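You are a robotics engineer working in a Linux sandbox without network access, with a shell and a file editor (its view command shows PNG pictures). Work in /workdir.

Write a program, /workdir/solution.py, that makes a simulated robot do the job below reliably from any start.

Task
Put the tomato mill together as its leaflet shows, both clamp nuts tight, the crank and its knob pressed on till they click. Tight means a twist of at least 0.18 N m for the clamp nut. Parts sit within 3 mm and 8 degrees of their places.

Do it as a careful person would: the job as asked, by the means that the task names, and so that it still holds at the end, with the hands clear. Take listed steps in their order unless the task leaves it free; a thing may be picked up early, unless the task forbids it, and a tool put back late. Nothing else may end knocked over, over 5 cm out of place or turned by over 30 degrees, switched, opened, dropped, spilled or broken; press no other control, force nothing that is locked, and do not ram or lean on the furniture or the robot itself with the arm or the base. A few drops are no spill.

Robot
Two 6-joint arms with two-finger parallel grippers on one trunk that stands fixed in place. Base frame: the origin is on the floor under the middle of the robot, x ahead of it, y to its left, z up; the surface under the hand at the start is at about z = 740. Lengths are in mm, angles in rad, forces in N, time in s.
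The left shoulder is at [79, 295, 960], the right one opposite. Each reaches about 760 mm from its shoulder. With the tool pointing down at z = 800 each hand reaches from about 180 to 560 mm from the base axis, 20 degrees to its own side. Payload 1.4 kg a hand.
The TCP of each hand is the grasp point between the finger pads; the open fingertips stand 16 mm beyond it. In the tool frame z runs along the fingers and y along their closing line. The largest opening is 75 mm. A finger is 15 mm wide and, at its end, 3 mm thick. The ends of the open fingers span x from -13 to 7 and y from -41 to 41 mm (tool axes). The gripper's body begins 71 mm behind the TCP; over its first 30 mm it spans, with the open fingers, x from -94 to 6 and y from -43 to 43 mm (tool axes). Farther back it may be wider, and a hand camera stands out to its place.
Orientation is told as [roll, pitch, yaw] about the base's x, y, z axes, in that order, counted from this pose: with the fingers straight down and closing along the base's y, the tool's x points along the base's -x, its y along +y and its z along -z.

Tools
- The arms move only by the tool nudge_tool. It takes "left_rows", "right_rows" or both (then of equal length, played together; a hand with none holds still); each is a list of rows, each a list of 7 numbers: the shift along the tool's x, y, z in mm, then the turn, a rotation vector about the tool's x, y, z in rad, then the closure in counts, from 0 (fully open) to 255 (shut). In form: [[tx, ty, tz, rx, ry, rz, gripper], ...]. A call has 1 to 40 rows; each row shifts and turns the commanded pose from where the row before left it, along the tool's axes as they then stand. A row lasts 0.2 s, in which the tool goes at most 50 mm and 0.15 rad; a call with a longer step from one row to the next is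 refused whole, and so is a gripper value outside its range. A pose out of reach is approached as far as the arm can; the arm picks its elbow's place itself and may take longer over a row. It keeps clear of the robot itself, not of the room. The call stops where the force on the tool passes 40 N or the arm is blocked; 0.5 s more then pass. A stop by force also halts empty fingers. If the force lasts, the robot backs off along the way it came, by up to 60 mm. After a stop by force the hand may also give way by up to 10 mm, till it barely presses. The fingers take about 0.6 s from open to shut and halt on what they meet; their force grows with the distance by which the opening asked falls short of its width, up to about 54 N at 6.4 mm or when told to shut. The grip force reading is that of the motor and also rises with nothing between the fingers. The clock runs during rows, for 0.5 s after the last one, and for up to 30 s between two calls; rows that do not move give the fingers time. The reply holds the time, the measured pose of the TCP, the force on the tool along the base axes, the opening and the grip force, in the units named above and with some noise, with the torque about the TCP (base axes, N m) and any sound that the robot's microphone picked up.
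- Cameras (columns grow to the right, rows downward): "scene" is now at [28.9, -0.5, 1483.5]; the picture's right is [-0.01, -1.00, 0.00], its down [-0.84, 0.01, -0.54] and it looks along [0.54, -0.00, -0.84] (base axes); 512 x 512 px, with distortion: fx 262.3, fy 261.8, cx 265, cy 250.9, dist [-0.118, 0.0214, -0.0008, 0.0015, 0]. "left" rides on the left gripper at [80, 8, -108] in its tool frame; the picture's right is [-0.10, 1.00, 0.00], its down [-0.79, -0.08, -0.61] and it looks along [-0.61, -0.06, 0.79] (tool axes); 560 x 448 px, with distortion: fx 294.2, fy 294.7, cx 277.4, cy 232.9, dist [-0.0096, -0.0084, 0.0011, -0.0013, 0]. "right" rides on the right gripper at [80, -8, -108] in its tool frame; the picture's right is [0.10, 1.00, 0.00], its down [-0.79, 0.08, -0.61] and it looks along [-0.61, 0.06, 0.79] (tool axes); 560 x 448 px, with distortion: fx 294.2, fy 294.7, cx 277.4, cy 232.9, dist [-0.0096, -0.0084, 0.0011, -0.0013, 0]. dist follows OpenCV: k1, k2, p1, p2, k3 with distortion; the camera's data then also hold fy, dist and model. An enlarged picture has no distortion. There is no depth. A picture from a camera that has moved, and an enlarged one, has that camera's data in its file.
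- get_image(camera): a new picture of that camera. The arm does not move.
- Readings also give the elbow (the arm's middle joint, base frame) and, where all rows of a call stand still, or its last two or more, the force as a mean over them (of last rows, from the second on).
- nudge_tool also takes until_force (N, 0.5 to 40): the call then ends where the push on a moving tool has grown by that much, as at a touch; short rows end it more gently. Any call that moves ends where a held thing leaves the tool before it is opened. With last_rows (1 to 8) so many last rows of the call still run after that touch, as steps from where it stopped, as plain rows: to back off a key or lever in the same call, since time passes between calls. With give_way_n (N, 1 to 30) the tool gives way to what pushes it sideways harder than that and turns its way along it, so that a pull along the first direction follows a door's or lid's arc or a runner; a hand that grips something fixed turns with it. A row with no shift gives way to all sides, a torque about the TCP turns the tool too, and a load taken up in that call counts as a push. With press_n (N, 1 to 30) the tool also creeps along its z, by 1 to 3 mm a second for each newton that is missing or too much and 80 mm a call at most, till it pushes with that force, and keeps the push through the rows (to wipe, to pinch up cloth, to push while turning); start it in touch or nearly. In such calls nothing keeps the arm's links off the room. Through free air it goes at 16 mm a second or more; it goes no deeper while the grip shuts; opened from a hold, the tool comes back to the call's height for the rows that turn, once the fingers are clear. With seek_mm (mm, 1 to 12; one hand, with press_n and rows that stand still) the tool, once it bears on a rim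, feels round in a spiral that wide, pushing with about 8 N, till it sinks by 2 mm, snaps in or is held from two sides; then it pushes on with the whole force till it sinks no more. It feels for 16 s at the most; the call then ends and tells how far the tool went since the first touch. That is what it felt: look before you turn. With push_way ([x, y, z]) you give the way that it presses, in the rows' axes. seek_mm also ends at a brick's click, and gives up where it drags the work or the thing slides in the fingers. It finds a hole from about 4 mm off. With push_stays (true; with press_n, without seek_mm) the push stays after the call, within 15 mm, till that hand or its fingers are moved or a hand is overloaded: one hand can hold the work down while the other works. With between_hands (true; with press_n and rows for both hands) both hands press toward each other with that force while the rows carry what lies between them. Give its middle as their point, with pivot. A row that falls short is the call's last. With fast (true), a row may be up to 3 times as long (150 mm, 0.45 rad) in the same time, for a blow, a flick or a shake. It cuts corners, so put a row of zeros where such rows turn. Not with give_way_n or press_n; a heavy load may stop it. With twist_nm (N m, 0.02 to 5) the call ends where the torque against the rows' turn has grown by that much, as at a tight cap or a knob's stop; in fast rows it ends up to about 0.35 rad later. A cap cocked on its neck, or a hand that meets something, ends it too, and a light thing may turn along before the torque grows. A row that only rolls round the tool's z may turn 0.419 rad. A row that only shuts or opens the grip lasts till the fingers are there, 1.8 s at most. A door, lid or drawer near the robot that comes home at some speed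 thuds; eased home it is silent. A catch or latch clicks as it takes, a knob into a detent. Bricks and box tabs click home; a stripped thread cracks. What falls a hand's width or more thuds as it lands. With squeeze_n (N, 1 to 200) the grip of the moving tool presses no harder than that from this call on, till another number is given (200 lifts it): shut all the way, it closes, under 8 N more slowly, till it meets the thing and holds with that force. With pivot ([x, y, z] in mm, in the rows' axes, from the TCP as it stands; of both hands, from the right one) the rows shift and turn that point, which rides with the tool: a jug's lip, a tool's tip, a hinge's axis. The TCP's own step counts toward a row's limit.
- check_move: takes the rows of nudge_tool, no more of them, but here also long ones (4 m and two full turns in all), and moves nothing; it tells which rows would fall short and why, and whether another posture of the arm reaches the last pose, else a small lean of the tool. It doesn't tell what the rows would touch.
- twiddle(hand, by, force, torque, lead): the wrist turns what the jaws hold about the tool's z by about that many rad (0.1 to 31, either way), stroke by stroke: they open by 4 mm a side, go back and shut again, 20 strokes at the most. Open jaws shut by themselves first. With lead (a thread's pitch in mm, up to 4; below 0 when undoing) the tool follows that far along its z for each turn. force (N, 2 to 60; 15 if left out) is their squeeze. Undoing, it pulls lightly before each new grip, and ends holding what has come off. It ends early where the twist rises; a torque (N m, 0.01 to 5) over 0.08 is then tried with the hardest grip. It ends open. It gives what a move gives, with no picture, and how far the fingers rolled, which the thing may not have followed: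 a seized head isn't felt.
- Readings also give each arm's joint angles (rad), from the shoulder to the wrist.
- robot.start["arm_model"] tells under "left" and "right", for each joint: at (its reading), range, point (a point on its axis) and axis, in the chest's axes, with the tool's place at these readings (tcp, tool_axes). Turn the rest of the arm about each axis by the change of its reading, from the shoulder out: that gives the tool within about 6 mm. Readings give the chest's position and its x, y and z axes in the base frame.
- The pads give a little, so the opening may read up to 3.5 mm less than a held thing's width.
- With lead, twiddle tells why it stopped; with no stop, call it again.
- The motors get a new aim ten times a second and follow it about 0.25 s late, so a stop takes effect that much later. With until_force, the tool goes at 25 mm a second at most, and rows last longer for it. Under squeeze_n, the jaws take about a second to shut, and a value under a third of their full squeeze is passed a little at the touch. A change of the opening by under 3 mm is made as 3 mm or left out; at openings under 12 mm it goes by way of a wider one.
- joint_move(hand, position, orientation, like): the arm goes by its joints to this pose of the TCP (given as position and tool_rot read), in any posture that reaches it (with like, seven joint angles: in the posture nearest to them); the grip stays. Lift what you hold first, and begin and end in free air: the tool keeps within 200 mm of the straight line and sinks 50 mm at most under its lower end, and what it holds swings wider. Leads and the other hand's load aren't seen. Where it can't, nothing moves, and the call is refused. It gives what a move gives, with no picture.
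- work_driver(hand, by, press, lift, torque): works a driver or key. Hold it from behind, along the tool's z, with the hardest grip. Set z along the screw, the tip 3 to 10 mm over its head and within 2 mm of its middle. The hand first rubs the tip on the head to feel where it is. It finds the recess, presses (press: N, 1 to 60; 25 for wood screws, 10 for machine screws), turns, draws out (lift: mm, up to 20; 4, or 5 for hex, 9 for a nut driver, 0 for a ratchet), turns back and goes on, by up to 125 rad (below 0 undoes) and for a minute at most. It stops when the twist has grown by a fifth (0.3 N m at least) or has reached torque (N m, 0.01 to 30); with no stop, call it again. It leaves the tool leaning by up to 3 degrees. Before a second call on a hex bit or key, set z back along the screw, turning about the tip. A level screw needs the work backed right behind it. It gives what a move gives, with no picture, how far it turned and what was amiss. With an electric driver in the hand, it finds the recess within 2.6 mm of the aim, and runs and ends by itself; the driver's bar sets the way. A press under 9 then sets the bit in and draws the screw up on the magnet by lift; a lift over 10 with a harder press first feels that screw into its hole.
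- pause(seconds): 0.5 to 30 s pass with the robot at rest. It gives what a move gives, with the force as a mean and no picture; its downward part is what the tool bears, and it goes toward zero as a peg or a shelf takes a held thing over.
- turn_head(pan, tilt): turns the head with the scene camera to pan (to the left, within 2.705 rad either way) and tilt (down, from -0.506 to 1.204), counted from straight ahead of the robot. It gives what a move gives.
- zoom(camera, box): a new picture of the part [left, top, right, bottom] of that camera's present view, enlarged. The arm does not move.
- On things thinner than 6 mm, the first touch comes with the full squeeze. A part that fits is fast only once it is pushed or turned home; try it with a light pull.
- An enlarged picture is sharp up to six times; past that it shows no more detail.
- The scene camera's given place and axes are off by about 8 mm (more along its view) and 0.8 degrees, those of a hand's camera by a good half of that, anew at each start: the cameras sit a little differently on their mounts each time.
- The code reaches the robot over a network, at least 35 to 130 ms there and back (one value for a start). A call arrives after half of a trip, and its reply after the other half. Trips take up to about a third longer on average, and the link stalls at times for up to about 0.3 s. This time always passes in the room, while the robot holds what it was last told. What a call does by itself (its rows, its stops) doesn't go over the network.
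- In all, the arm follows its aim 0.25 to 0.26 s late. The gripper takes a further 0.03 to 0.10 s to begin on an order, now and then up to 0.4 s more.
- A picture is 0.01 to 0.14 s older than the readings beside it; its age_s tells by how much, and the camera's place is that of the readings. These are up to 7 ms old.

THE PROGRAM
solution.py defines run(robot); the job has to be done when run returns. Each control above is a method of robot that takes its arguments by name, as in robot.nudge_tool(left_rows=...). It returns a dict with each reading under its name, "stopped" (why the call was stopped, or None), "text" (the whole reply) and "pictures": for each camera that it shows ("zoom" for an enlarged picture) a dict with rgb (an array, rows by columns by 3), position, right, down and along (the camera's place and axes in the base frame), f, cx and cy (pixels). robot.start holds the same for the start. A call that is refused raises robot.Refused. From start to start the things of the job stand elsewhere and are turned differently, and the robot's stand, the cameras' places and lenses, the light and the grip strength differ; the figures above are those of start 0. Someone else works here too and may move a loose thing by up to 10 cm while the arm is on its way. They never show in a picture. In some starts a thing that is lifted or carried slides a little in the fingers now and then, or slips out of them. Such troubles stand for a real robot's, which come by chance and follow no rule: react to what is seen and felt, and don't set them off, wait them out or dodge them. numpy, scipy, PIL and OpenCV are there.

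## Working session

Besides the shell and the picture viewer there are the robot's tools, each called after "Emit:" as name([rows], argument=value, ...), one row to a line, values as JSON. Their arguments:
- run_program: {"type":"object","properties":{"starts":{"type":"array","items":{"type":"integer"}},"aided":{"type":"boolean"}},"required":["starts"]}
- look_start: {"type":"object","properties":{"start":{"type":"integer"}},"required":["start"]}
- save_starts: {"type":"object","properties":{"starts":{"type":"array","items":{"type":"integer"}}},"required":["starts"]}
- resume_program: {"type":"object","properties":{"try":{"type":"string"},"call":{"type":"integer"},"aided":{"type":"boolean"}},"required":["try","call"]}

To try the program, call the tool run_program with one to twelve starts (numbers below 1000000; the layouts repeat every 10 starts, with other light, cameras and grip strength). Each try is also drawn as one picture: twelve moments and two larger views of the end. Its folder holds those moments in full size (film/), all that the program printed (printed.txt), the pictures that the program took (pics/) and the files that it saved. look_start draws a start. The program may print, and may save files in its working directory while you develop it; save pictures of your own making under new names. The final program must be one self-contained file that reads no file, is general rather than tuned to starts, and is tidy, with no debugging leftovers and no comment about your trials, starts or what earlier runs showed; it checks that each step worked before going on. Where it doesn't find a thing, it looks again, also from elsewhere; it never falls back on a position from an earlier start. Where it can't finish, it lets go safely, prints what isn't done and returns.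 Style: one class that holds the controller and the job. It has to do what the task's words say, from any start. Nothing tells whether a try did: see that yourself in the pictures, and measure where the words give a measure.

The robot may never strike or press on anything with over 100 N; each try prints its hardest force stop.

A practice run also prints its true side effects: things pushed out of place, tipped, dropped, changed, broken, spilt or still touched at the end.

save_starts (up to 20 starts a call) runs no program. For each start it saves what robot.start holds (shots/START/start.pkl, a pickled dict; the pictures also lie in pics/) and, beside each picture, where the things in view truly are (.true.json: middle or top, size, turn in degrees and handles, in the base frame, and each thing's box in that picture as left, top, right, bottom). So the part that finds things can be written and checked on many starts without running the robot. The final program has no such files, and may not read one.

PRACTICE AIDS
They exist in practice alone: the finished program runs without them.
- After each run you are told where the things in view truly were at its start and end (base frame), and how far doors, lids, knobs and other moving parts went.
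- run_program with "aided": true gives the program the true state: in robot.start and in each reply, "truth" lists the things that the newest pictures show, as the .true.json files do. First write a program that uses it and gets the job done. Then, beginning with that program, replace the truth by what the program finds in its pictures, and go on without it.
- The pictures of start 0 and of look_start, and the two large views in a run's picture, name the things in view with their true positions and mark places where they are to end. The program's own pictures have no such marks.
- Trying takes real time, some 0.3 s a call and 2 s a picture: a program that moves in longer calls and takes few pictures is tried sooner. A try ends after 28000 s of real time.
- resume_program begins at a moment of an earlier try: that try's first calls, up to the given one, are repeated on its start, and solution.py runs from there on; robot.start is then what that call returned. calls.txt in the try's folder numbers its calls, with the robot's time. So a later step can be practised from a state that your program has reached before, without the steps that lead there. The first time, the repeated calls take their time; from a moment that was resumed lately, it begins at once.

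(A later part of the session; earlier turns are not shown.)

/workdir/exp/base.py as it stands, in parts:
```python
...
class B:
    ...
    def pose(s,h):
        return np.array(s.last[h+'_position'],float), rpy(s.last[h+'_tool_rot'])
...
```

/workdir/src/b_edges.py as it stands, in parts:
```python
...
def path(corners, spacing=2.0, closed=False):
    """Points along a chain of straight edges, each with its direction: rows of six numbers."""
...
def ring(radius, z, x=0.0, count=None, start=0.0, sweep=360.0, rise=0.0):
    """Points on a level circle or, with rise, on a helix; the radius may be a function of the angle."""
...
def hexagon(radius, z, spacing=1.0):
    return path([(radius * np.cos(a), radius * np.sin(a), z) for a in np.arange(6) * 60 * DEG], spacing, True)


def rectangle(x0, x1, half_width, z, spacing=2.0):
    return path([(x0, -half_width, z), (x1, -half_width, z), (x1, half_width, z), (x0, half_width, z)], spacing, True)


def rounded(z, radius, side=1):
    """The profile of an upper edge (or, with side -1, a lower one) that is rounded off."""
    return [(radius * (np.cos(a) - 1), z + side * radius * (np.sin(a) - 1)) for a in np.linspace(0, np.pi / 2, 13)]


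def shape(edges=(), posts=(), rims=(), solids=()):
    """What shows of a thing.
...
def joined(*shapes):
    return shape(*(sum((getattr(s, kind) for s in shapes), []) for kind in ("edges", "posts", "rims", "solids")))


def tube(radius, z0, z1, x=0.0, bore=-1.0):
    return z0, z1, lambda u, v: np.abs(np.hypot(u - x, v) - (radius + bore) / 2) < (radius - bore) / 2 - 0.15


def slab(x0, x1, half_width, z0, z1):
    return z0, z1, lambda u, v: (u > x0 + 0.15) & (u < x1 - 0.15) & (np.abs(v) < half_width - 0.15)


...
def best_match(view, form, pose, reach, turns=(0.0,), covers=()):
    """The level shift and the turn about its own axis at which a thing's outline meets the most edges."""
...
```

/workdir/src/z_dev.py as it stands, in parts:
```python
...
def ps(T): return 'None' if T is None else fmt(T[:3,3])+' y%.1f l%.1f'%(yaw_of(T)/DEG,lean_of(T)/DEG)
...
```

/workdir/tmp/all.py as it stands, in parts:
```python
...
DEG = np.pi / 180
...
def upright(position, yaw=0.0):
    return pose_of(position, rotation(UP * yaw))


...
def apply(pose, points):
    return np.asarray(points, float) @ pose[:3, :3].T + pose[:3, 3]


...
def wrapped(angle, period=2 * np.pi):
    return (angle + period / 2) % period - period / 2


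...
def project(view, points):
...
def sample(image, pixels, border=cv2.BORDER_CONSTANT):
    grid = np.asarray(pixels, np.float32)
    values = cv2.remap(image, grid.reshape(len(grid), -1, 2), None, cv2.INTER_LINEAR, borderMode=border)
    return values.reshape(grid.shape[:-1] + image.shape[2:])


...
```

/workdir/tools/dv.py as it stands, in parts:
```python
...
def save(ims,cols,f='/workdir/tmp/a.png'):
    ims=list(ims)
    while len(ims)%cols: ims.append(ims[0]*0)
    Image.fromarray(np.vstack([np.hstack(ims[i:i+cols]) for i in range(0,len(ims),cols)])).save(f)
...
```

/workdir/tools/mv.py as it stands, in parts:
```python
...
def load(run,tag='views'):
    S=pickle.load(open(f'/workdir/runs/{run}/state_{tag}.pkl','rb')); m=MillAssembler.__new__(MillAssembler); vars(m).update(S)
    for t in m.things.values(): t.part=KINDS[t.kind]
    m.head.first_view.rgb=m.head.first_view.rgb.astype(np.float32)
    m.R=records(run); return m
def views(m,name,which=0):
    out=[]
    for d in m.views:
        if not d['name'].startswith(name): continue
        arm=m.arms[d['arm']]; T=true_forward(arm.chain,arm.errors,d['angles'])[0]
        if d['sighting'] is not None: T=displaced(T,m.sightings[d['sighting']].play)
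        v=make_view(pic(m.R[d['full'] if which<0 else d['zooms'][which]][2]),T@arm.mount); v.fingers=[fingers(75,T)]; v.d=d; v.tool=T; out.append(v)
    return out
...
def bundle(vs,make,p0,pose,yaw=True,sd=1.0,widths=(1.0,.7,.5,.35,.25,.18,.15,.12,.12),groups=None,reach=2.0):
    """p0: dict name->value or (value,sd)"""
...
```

View /workdir/tmp/a.png

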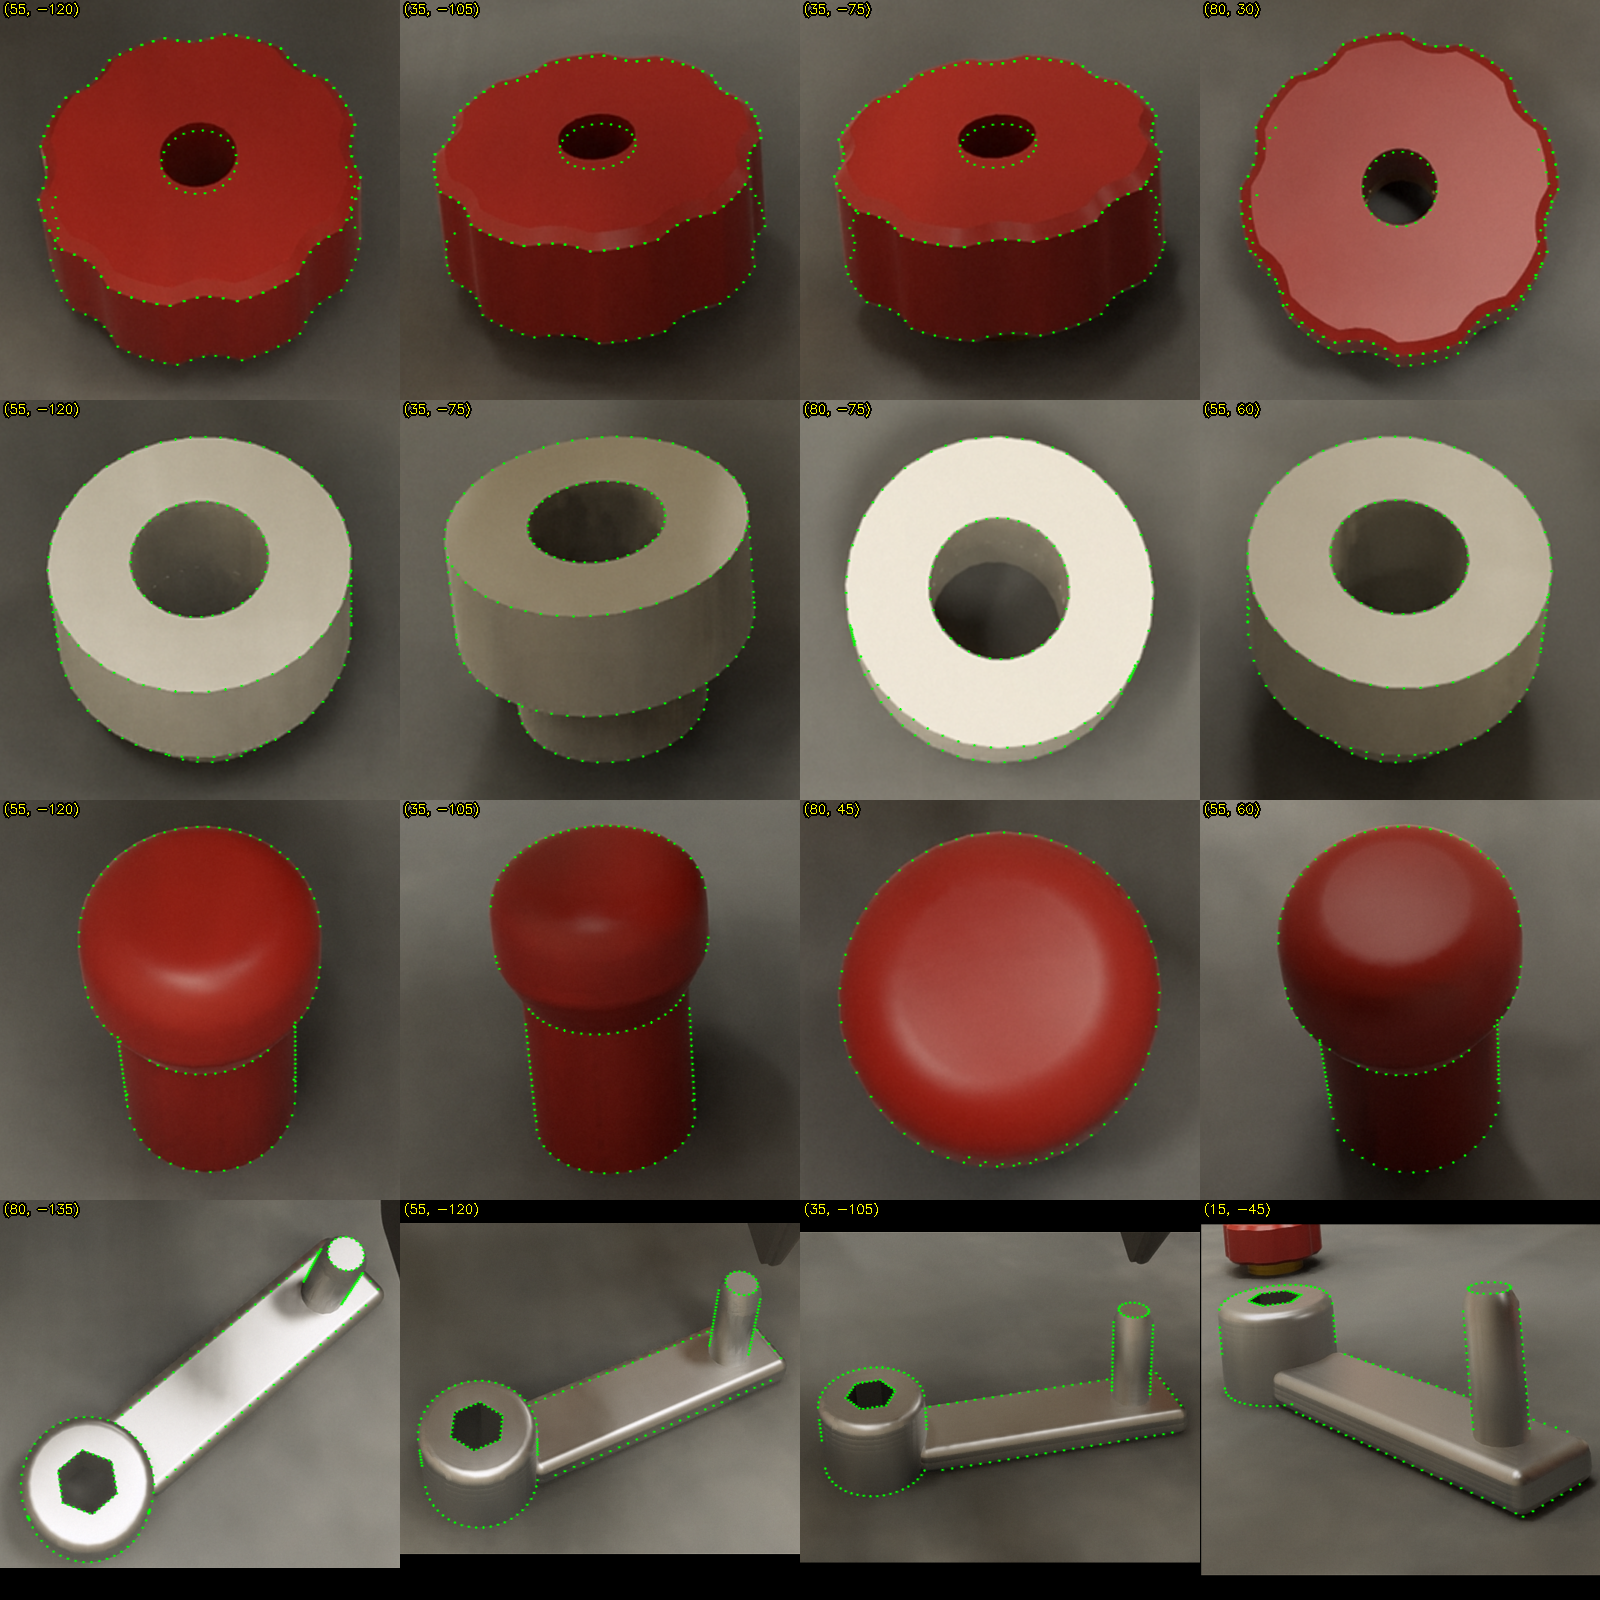

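```bash
cd /workdir && cat > tmp/s.py <<'E'
import sys; sys.path.insert(0,'/workdir/tools')
from mv import *
m=load('014_start21'); ims=[]
def kn(r,d,w): return lambda a: r-d*np.clip(1-(wrapped(a,45*DEG)/(w*DEG))**2,0,1)
nut=lambda p: shape([ring(kn(p.rt,p.d,p.w),p.h,count=80),ring(p.hole,p.h,count=24),ring(kn(p.r,p.d,p.w),p.zc,count=80),ring(kn(p.r,p.d,p.w),p.zb,count=80)],solids=[tube(12.6,p.zb+.1,p.h-.3)])
p0=dict(rt=(13.1,.05),r=14,d=.86,w=(10.8,3),h=15.2,hole=3.3,zc=14.2,zb=5.1)
vs=views(m,'nut 2'); pose=upright(m.things['nut 2'].pose[:3,3],13.3*DEG)
ims+=bundle(vs,nut,p0,pose,widths=(.3,.25,.2,.15,.12,.12,.12))[3:5]
crank=lambda p: shape([hexagon(p.hx,p.h,.95),ring(p.pt,p.hp,p.L,count=20)],[(0,p.r,7.1,13.2),(p.L,p.pr,7.2,24.3)],[(ring(p.r,0,count=50),[(0,p.z0)]+rounded(p.h,p.c)),(path([(12,-p.w,0),(p.e,-p.w,0),(p.e,p.w,0),(12,p.w,0)]),rounded(p.za,p.ca,-1)+rounded(p.t,p.ca))],[tube(p.r-.2,.5,p.h-1),slab(0,p.e-.4,p.w-.4,1,p.t-1),tube(p.pr,4,24,p.L)])
ims+=bundle(views(m,'crank'),crank,dict(hx=5.2,h=16,pt=3,hp=27,L=56,r=11,pr=4,z0=0,ca=(1.5,.3),c=2,w=7,e=66,za=0,t=6),m.things['crank'].pose,widths=(.6,.5,.5,.35,.25,.2,.15,.15))[::3][:2]
disc=lambda p: shape([ring(p.r,p.t,count=100),ring(p.r,p.z0,count=100),ring(p.pt,p.h,count=24)],[(0,p.pr,4.1,20.3)],solids=[tube(6,3,21),tube(p.r,p.z0,p.t-.1)])
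V=views(m,'disc'); ims+=bundle(V+views(m,'disc',1),disc,dict(r=50,t=3,z0=0,pt=4.3,h=23,pr=6),m.things['disc'].pose,False,groups=list(range(len(V)))*2)[2::6]
def bl(p,s):
    e=lambda a,z: path([(r*np.cos(a*DEG),r*np.sin(a*DEG),z) for r in (12,45)])
    return [ring(p.R,p.za,start=s+p.a0,sweep=p.sw,rise=p.zb-p.za,count=45),e(s+p.a0,p.za),e(s+p.a0+p.sw,p.zb)]
pad=lambda p: shape(bl(p,0)+bl(p,180)+[ring(p.hr,p.hh,count=40),hexagon(p.ht,p.h,.93)],[(0,p.sr,30.1,80.2)],solids=[tube(5,24,94),tube(10.9,0,23)])
V=views(m,'paddle'); r=bundle(V+views(m,'paddle',1),pad,dict(R=46,za=(3,3),zb=(14,5),a0=(0,10),sw=(140,10),hr=11,hh=(24,3),ht=3.5,h=98,sr=5),m.things['paddle'].pose,groups=list(range(len(V)))*2,widths=(2,2,1.5,1.5,1,1,.7,.5,.35,.25,.2,.15,.15),reach=0); ims+=[r[i] for i in (2,4,5,7,12,15)]
save(ims,4)
E
python3 tmp/s.py
```

```text
rt=13.07(0.02) r=14.03(0.03) d=0.85(0.02) w=10.70(0.36) h=15.30(0.28) hole=3.27(0.02) zc=14.19(0.28) zb=5.18(0.29)
  shares [0.79 0.81 0.78 0.87 0.05 0.89] own rms [0.35 0.23 0.22 0.03 0.02 0.01] yaw 13.4
hx=5.16(0.02) h=16.14(0.21) pt=3.04(0.02) hp=27.12(0.21) L=56.29(0.08) r=10.99(0.03) pr=3.99(0.02) z0=-0.09(0.23) ca=0.66(0.19) c=2.02(0.10) w=6.33(0.04) e=65.49(0.11) za=-0.81(0.24) t=6.49(0.23)
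  shares [0.85 0.6  0.63 0.74 0.65 0.64 0.76 0.83] own rms [0.67 0.5  0.33 0.08 0.11 0.07] yaw 168.8
r=50.20(0.08) t=3.28(0.30) z0=1.39(0.30) pt=4.54(0.02) h=23.25(0.28) pr=5.98(0.02)
  shares [0.85 0.54 0.79 0.86 0.79 0.75 0.76 0.71 0.78 0.84 0.81 0.91] own rms [0.23 0.22 0.3  0.23 0.12 0.  ] yaw -0.0
R=46.03(0.05) za=-3.18(0.28) zb=20.99(0.26) a0=1.01(1.01) sw=141.91(0.09) hr=10.93(0.02) hh=25.61(0.26) ht=4.56(0.03) h=96.62(0.21) sr=4.98(0.01)
  shares [0.32 0.61 0.38 0.45 0.32 0.4  0.53 0.57 0.55 0.6  0.41 0.44 0.64 0.58 0.56 0.54] own rms [0.47 0.51 0.35 0.09 0.1  0.07] yaw 82.3
```

View /workdir/tmp/a.png

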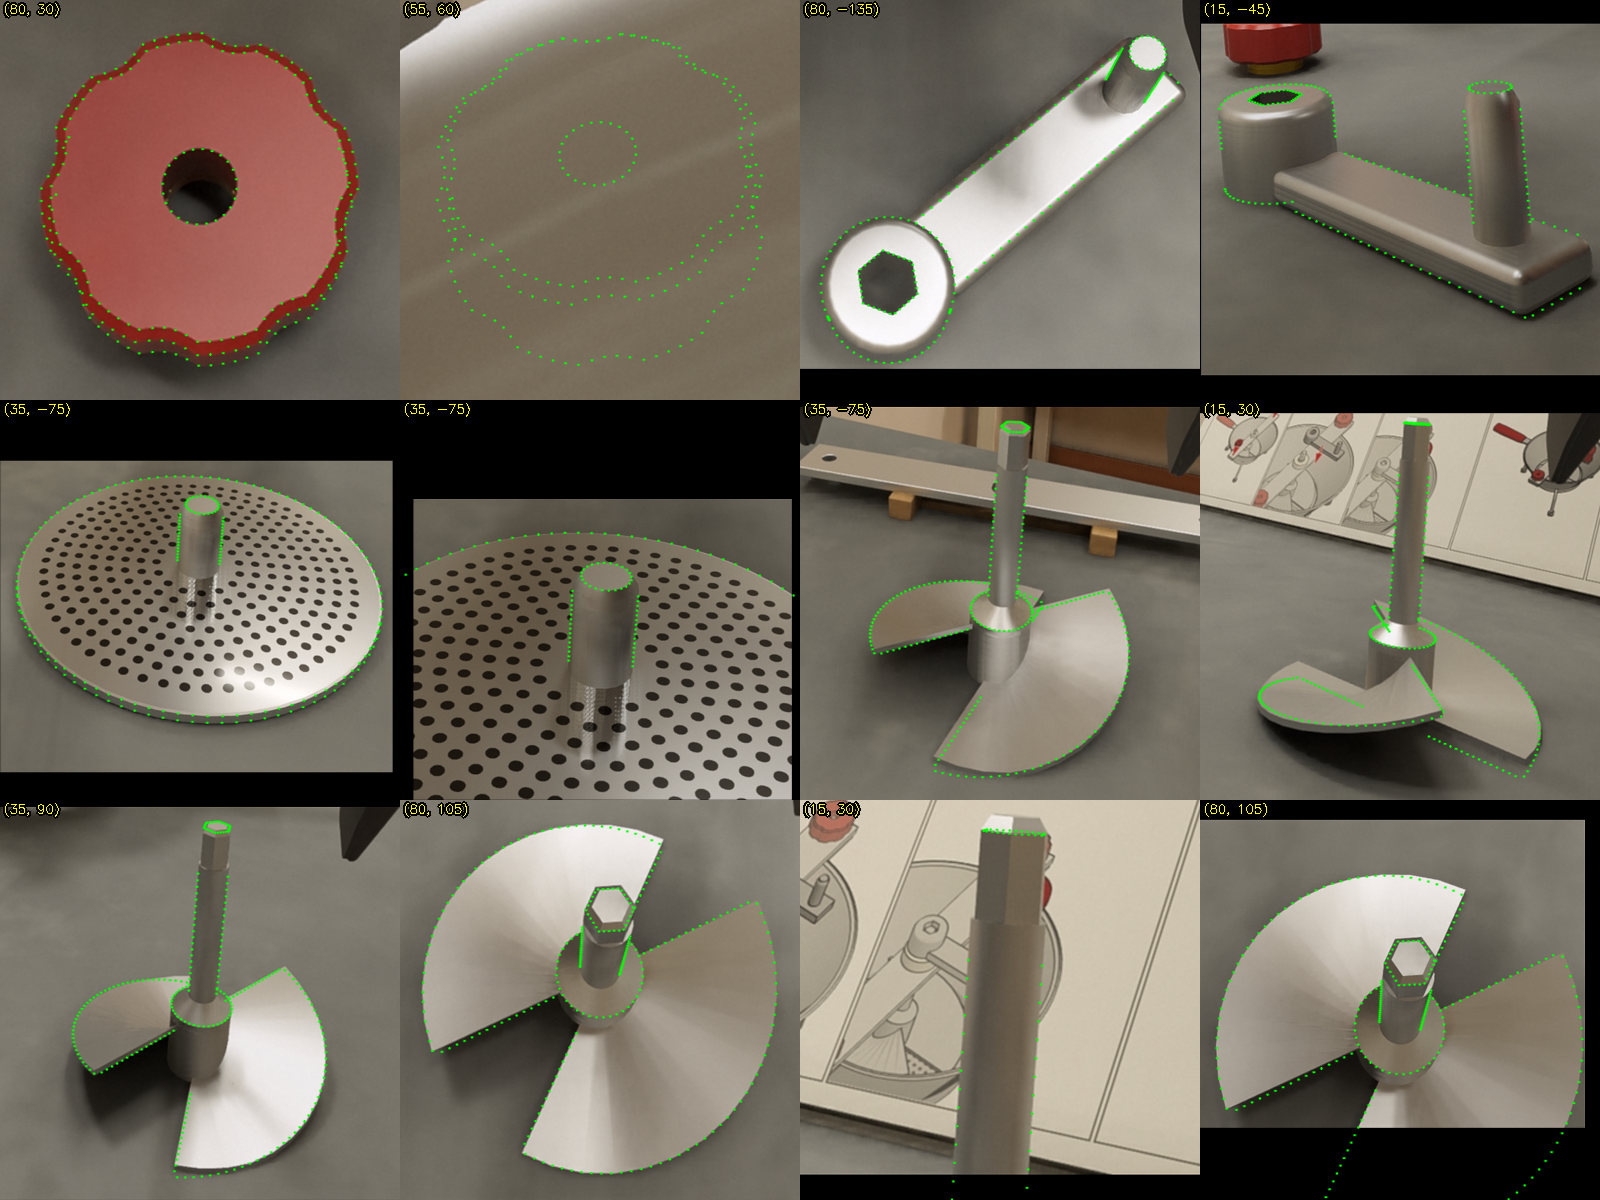

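```bash
cd /workdir && python3 - <<'E'
import json,collections
D=collections.defaultdict(collections.Counter)
for s in range(20):
    for t in json.load(open(f'shots/{s}/pics/000_scene.true.json'))['things']:
        if t['name'].split()[-1] in 'bowl disc paddle bar bush nut crank knob rest'.split(): D[t['name']][tuple(t['size'])]+=1
for k,v in D.items(): print(k,dict(v))
E
cat > tmp/s.py <<'E'
import sys; sys.path.insert(0,'/workdir/tools')
from mv import *
m=load('014_start21'); ims=[]
def bl(p,s):
    P=lambda r,u: (r*np.cos((s+p.a0+p.sw*u)*DEG),r*np.sin((s+p.a0+p.sw*u)*DEG),p.za+(p.zb-p.za)*u**p.ex)
    return [path([P(12,0),P(45,0)]),path([P(12,1),P(45,1)]),path([P(p.R,u) for u in np.linspace(0,1,30)],2.51)]
pad=lambda p: shape(bl(p,0)+bl(p,180)+[ring(p.hr,p.hh,count=40),hexagon(p.ht,p.h,.93),hexagon(p.hc,p.zc,.93),ring(p.sr,p.zs,count=24)],[(0,p.sr,30.1,80.2)],solids=[tube(5,24,83),tube(4.1,83,95),tube(10.9,0,23)])
V=views(m,'paddle'); r=bundle(V+views(m,'paddle',1),pad,dict(R=46,za=(2,3),zb=(21,5),ex=1.5,a0=(0,10),sw=(140,10),hr=11,hh=(25.5,3),ht=3.4,h=98,hc=4.6,zc=96,sr=5,zs=85),m.things['paddle'].pose,groups=list(range(len(V)))*2,widths=(1,1,.7,.5,.35,.25,.2,.15,.15),reach=0); ims+=[r[i] for i in (2,4,5,7,12,14)]
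def tb(p,s):
    return shape([ring(p.st,p.hs,s*p.S,count=20)],[(s*p.S,p.sr,113.1,128.2)],[(path([(s*88,-s*p.w,0),(s*p.e,-s*p.w,0),(s*p.e,s*p.w,0),(s*88,s*p.w,0)],1.51),rounded(p.tb,.7,-1)+rounded(p.tt,.7))],solids=[tube(3,112,129,s*97),slab(*sorted((s*84,s*109.6)),12.6,108.5,111.5)])
wall=[tube(r+2,z,z,bore=r) for z in np.arange(46,109,1.) for r in [51+(z-45)*.52]]
bowl=lambda p: joined(shape([ring(p.ro,p.zo,count=100),ring(p.ri,p.zi,count=100),ring(p.li,p.lz,count=80),ring(p.lo,p.lz2,count=80)],solids=wall),tb(p,1),tb(p,-1))
V=views(m,'bowl',3); n=len(V)
r=bundle(V+views(m,'bowl',0)+views(m,'bowl',1)+views(m,'bowl',2),bowl,dict(ro=87,zo=110,ri=85,zi=110,li=44.5,lz=40,lo=51,lz2=40,st=2,hs=130,S=97,sr=3,w=13,e=110,tb=108,tt=112),m.bowl.pose,groups=list(range(n))*4,widths=(1,.7,.7,.5,.5,.35,.25,.2,.2),reach=0)
ims+=[r[i] for i in (5,8,n+6,2*n+5,2*n+8,2*n+7)]
bar=lambda p: shape([ring(p.c,p.t,count=40),rectangle(-p.e,p.e,p.w,p.t,4.01),rectangle(-p.e,p.e,p.w,p.z0,4.01),ring(p.h,p.t,p.S,count=24),ring(p.h,p.t,-p.S,count=24)],solids=[slab(-110,110,14,0,4.5)])
bundle(views(m,'bar'),bar,dict(c=8.5,t=5,e=110,w=14,h=4,S=97,z0=0),m.things['bar'].pose)
save(ims,4)
E
python3 tmp/s.py
```

```text
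tomato mill bowl {(275.0, 220.0, 130.0): 20}
sieve disc {(100.0, 100.0, 23.0): 20}
mill paddle {(92.0, 92.0, 97.0): 20}
bridge bar {(220.0, 28.0, 5.0): 20}
bearing bush {(24.0, 23.0, 17.0): 20}
clamp nut {(28.0, 27.0, 15.0): 38}
mill crank {(77.0, 20.0, 27.0): 20}
crank knob {(28.0, 28.0, 40.0): 20}
wooden rest {(112.0, 40.0, 12.0): 14}
R=46.19(0.05) za=2.24(0.26) zb=22.62(0.25) ex=1.89(0.01) a0=-0.45(0.52) sw=140.51(0.05) hr=10.98(0.02) hh=25.41(0.24) ht=3.59(0.02) h=97.72(0.20) hc=4.96(0.02) zc=95.66(0.20) sr=5.01(0.01) zs=83.81(0.21)
  shares [0.45 0.8  0.58 0.7  0.52 0.66 0.74 0.81 0.38 0.83 0.52 0.69 0.49 0.68 0.76 0.83] own rms [0.35 0.35 0.37 0.16 0.05 0.07] yaw 84.0
ro=87.39(0.07) zo=110.36(0.17) ri=85.75(0.07) zi=111.36(0.17) li=44.06(0.04) lz=42.96(0.20) lo=52.26(0.05) lz2=40.02(0.20) st=2.00(0.02) hs=130.43(0.16) S=97.49(0.08) sr=2.78(0.01) w=13.16(0.02) e=110.59(0.09) tb=108.59(0.17) tt=112.16(0.17)
  shares [0.66 0.58 0.44 0.46 0.47 0.66 0.64 0.36 0.61 0.33 0.62 0.66 0.48 0.5  0.55 0.67 0.54 0.46 0.61 0.51 0.63 0.49 0.39 0.41 0.49 0.66 0.78 0.45 0.59 0.52 0.68 0.76 0.58 0.54 0.6  0.58 0.34 0.58 0.3 ] own rms [0.66 0.72 0.67 0.17 0.14 0.06] yaw -87.3
c=8.13(0.04) t=4.63(0.31) e=110.53(0.16) w=14.07(0.03) h=3.60(0.03) S=97.56(0.14) z0=0.13(0.32)
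  shares [0.75 0.86 0.77 0.86] own rms [0.2  0.38 0.31 0.15 0.11 0.07] yaw 6.6
```

View /workdir/tmp/a.png

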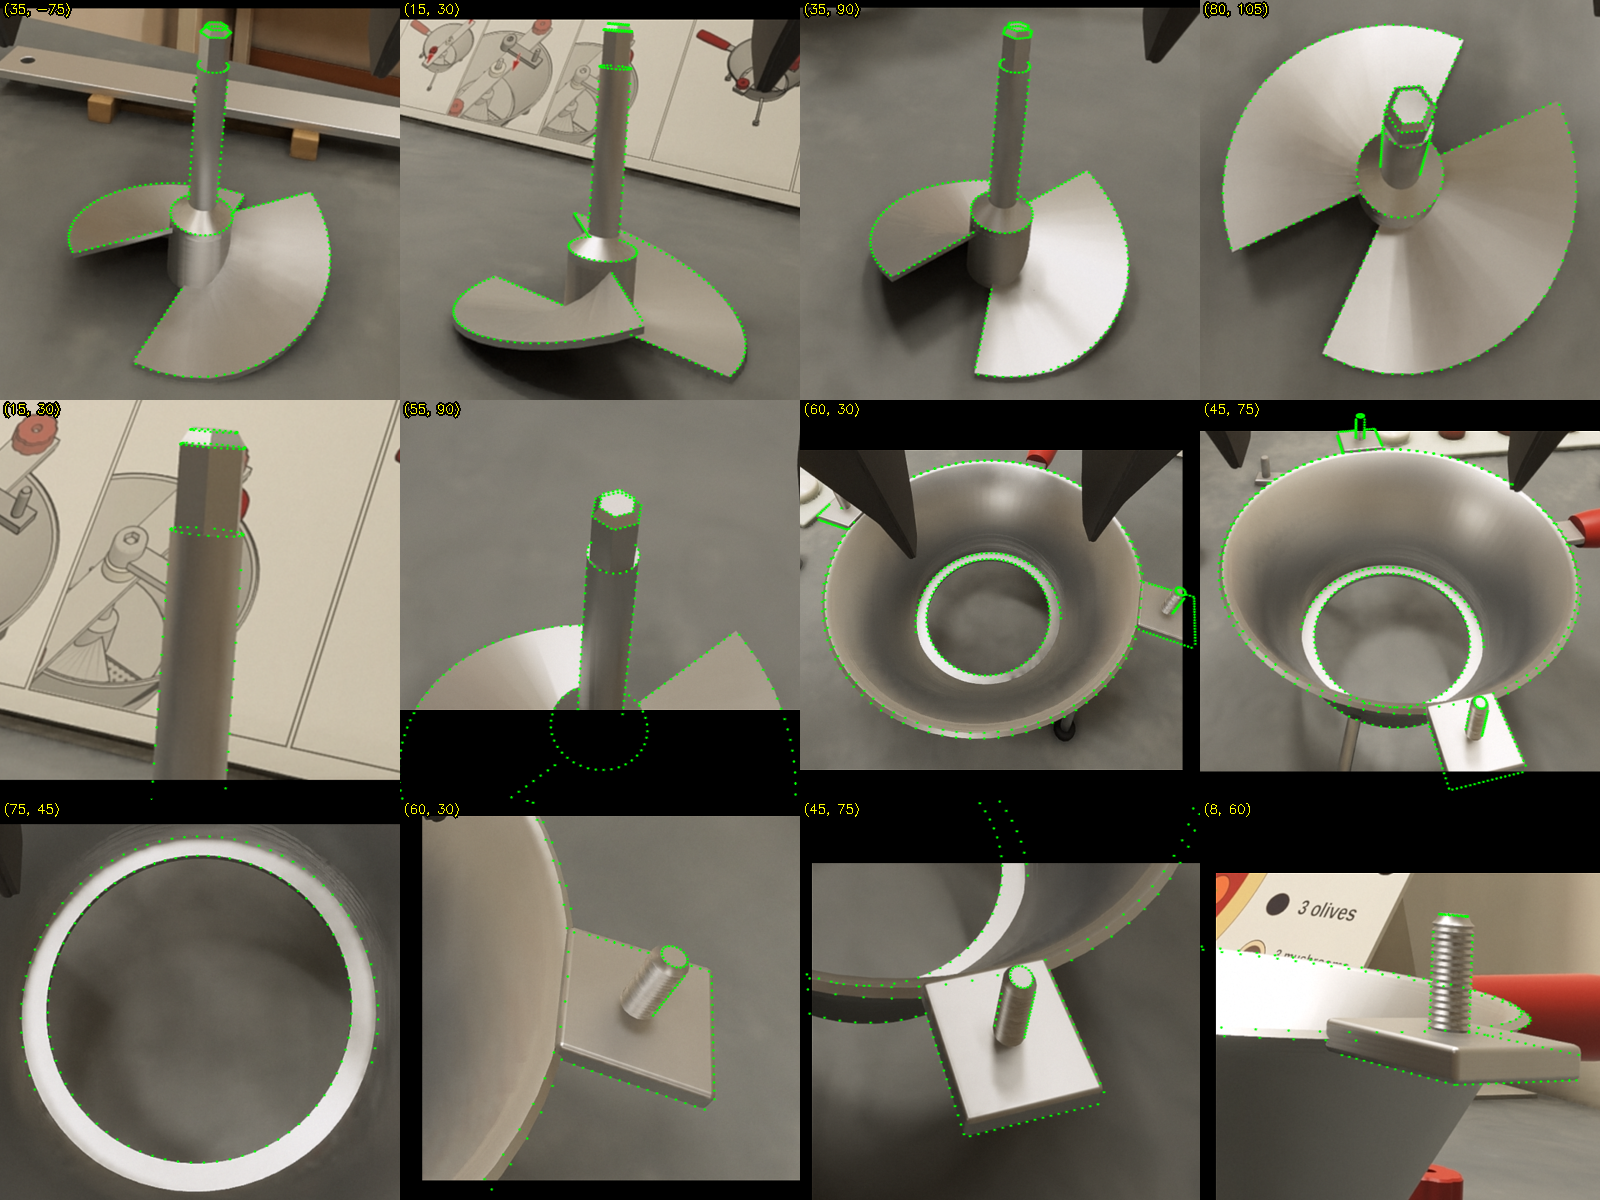

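```bash
cd /workdir && cat > tmp/s.py <<'E'
import sys; sys.path.insert(0,'/workdir/tools')
from mv import *
m=load('014_start21'); ims=[]
def tb(p,s):
    return shape([ring(2,130.4,s*97.5,count=20)],[(s*97.5,2.8,113.1,128.2)],[(path([(s*88,-s*13.1,0),(s*110.5,-s*13.1,0),(s*110.5,s*13.1,0),(s*88,s*13.1,0)],1.51),rounded(108.4,.7,-1)+rounded(112.3,.7))],solids=[tube(3,112,129,s*97),slab(*sorted((s*84,s*109.6)),12.6,108.5,111.5)])
wall=[tube(r+2,z,z,bore=r) for z in np.arange(48,109,1.) for r in [51.5+(z-47)*.54]]
bowl=lambda p: joined(shape([ring(p.ro,p.zo,count=100),ring(p.ri,p.zi,count=100),ring(p.li,p.lz,count=80),ring(p.lo,p.lz2,count=80)],solids=wall),tb(p,1),tb(p,-1))
V=views(m,'bowl',3); n=len(V)
r=bundle(V+views(m,'bowl',0)+views(m,'bowl',1)+views(m,'bowl',2),bowl,dict(ro=87.6,zo=110.5,ri=85.3,zi=110.5,li=44,lz=43,lo=51,lz2=43),m.bowl.pose,groups=list(range(n))*4,widths=(.7,.5,.5,.35,.35,.25,.25,.2,.2,.2),reach=0)
ims+=[r[i] for i in (n+6,2*n+8)]
crank=lambda p: shape([hexagon(5.17,16.1,.95),ring(3,27.1,56.3,count=20)],[(0,11,7.1,13.2),(56.3,4,7.2,24.3)],[(ring(11,0,count=50),[(0,0)]+rounded(16.1,2)),(path([(12,-p.w,0),(p.e,-p.w,0),(p.e,p.w,0),(12,p.w,0)]),rounded(p.za,p.ca,-1)+rounded(p.t,p.ca))],[tube(10.8,.5,15),slab(0,p.e-.4,p.w-.4,1,p.t-1),tube(4,4,24,56.3)])
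ims+=bundle(views(m,'crank'),crank,dict(ca=(1.5,.3),w=7.3,e=66.3,za=0,t=6),m.things['crank'].pose,widths=(.25,.2,.2,.15,.15,.12))[::3][:2]
save(ims,4)
v=views(m,'bowl',1)[7]; P=best_match(v,tb(0,1),m.bowl.pose,3)[0]
z=np.arange(114,128,.02); g=sample(v.rgb.mean(2),project(v,apply(m.bowl.pose,np.c_[z*0+97.3,z*0,z])))
g=g-np.polyval(np.polyfit(z-120,g,3),z-120); ps=np.arange(.7,2,.005); print('pitch',ps[np.argmax([abs((g*np.exp(2j*np.pi*z/p)).sum()) for p in ps])])
E
python3 tmp/s.py
```

```text
ro=87.47(0.02) zo=110.27(0.03) ri=85.92(0.02) zi=111.34(0.02) li=44.04(0.02) lz=42.93(0.05) lo=51.02(0.02) lz2=43.03(0.06)
  shares [0.69 0.66 0.45 0.29 0.38 0.78 0.73 0.23 0.72 0.51 0.71 0.83 0.66 0.35 0.04 0.87 0.8  0.01 0.77 0.68 0.64 0.33 0.3  0.28 0.47 0.67 0.73 0.3  0.72 0.67 0.74 0.77 0.63 0.33 0.35 0.56 0.46 0.3  0.62
 0.48] own rms [0.63 0.59 0.5  0.19 0.16 0.07] yaw -87.3
ca=1.15(0.20) w=7.85(0.03) e=66.22(0.05) za=0.51(0.10) t=5.68(0.10)
  shares [0.7  0.68 0.62 0.68 0.65 0.7  0.38 0.84] own rms [0.64 0.48 0.3  0.07 0.06 0.07] yaw 168.8
pitch 1.0100000000000002
```

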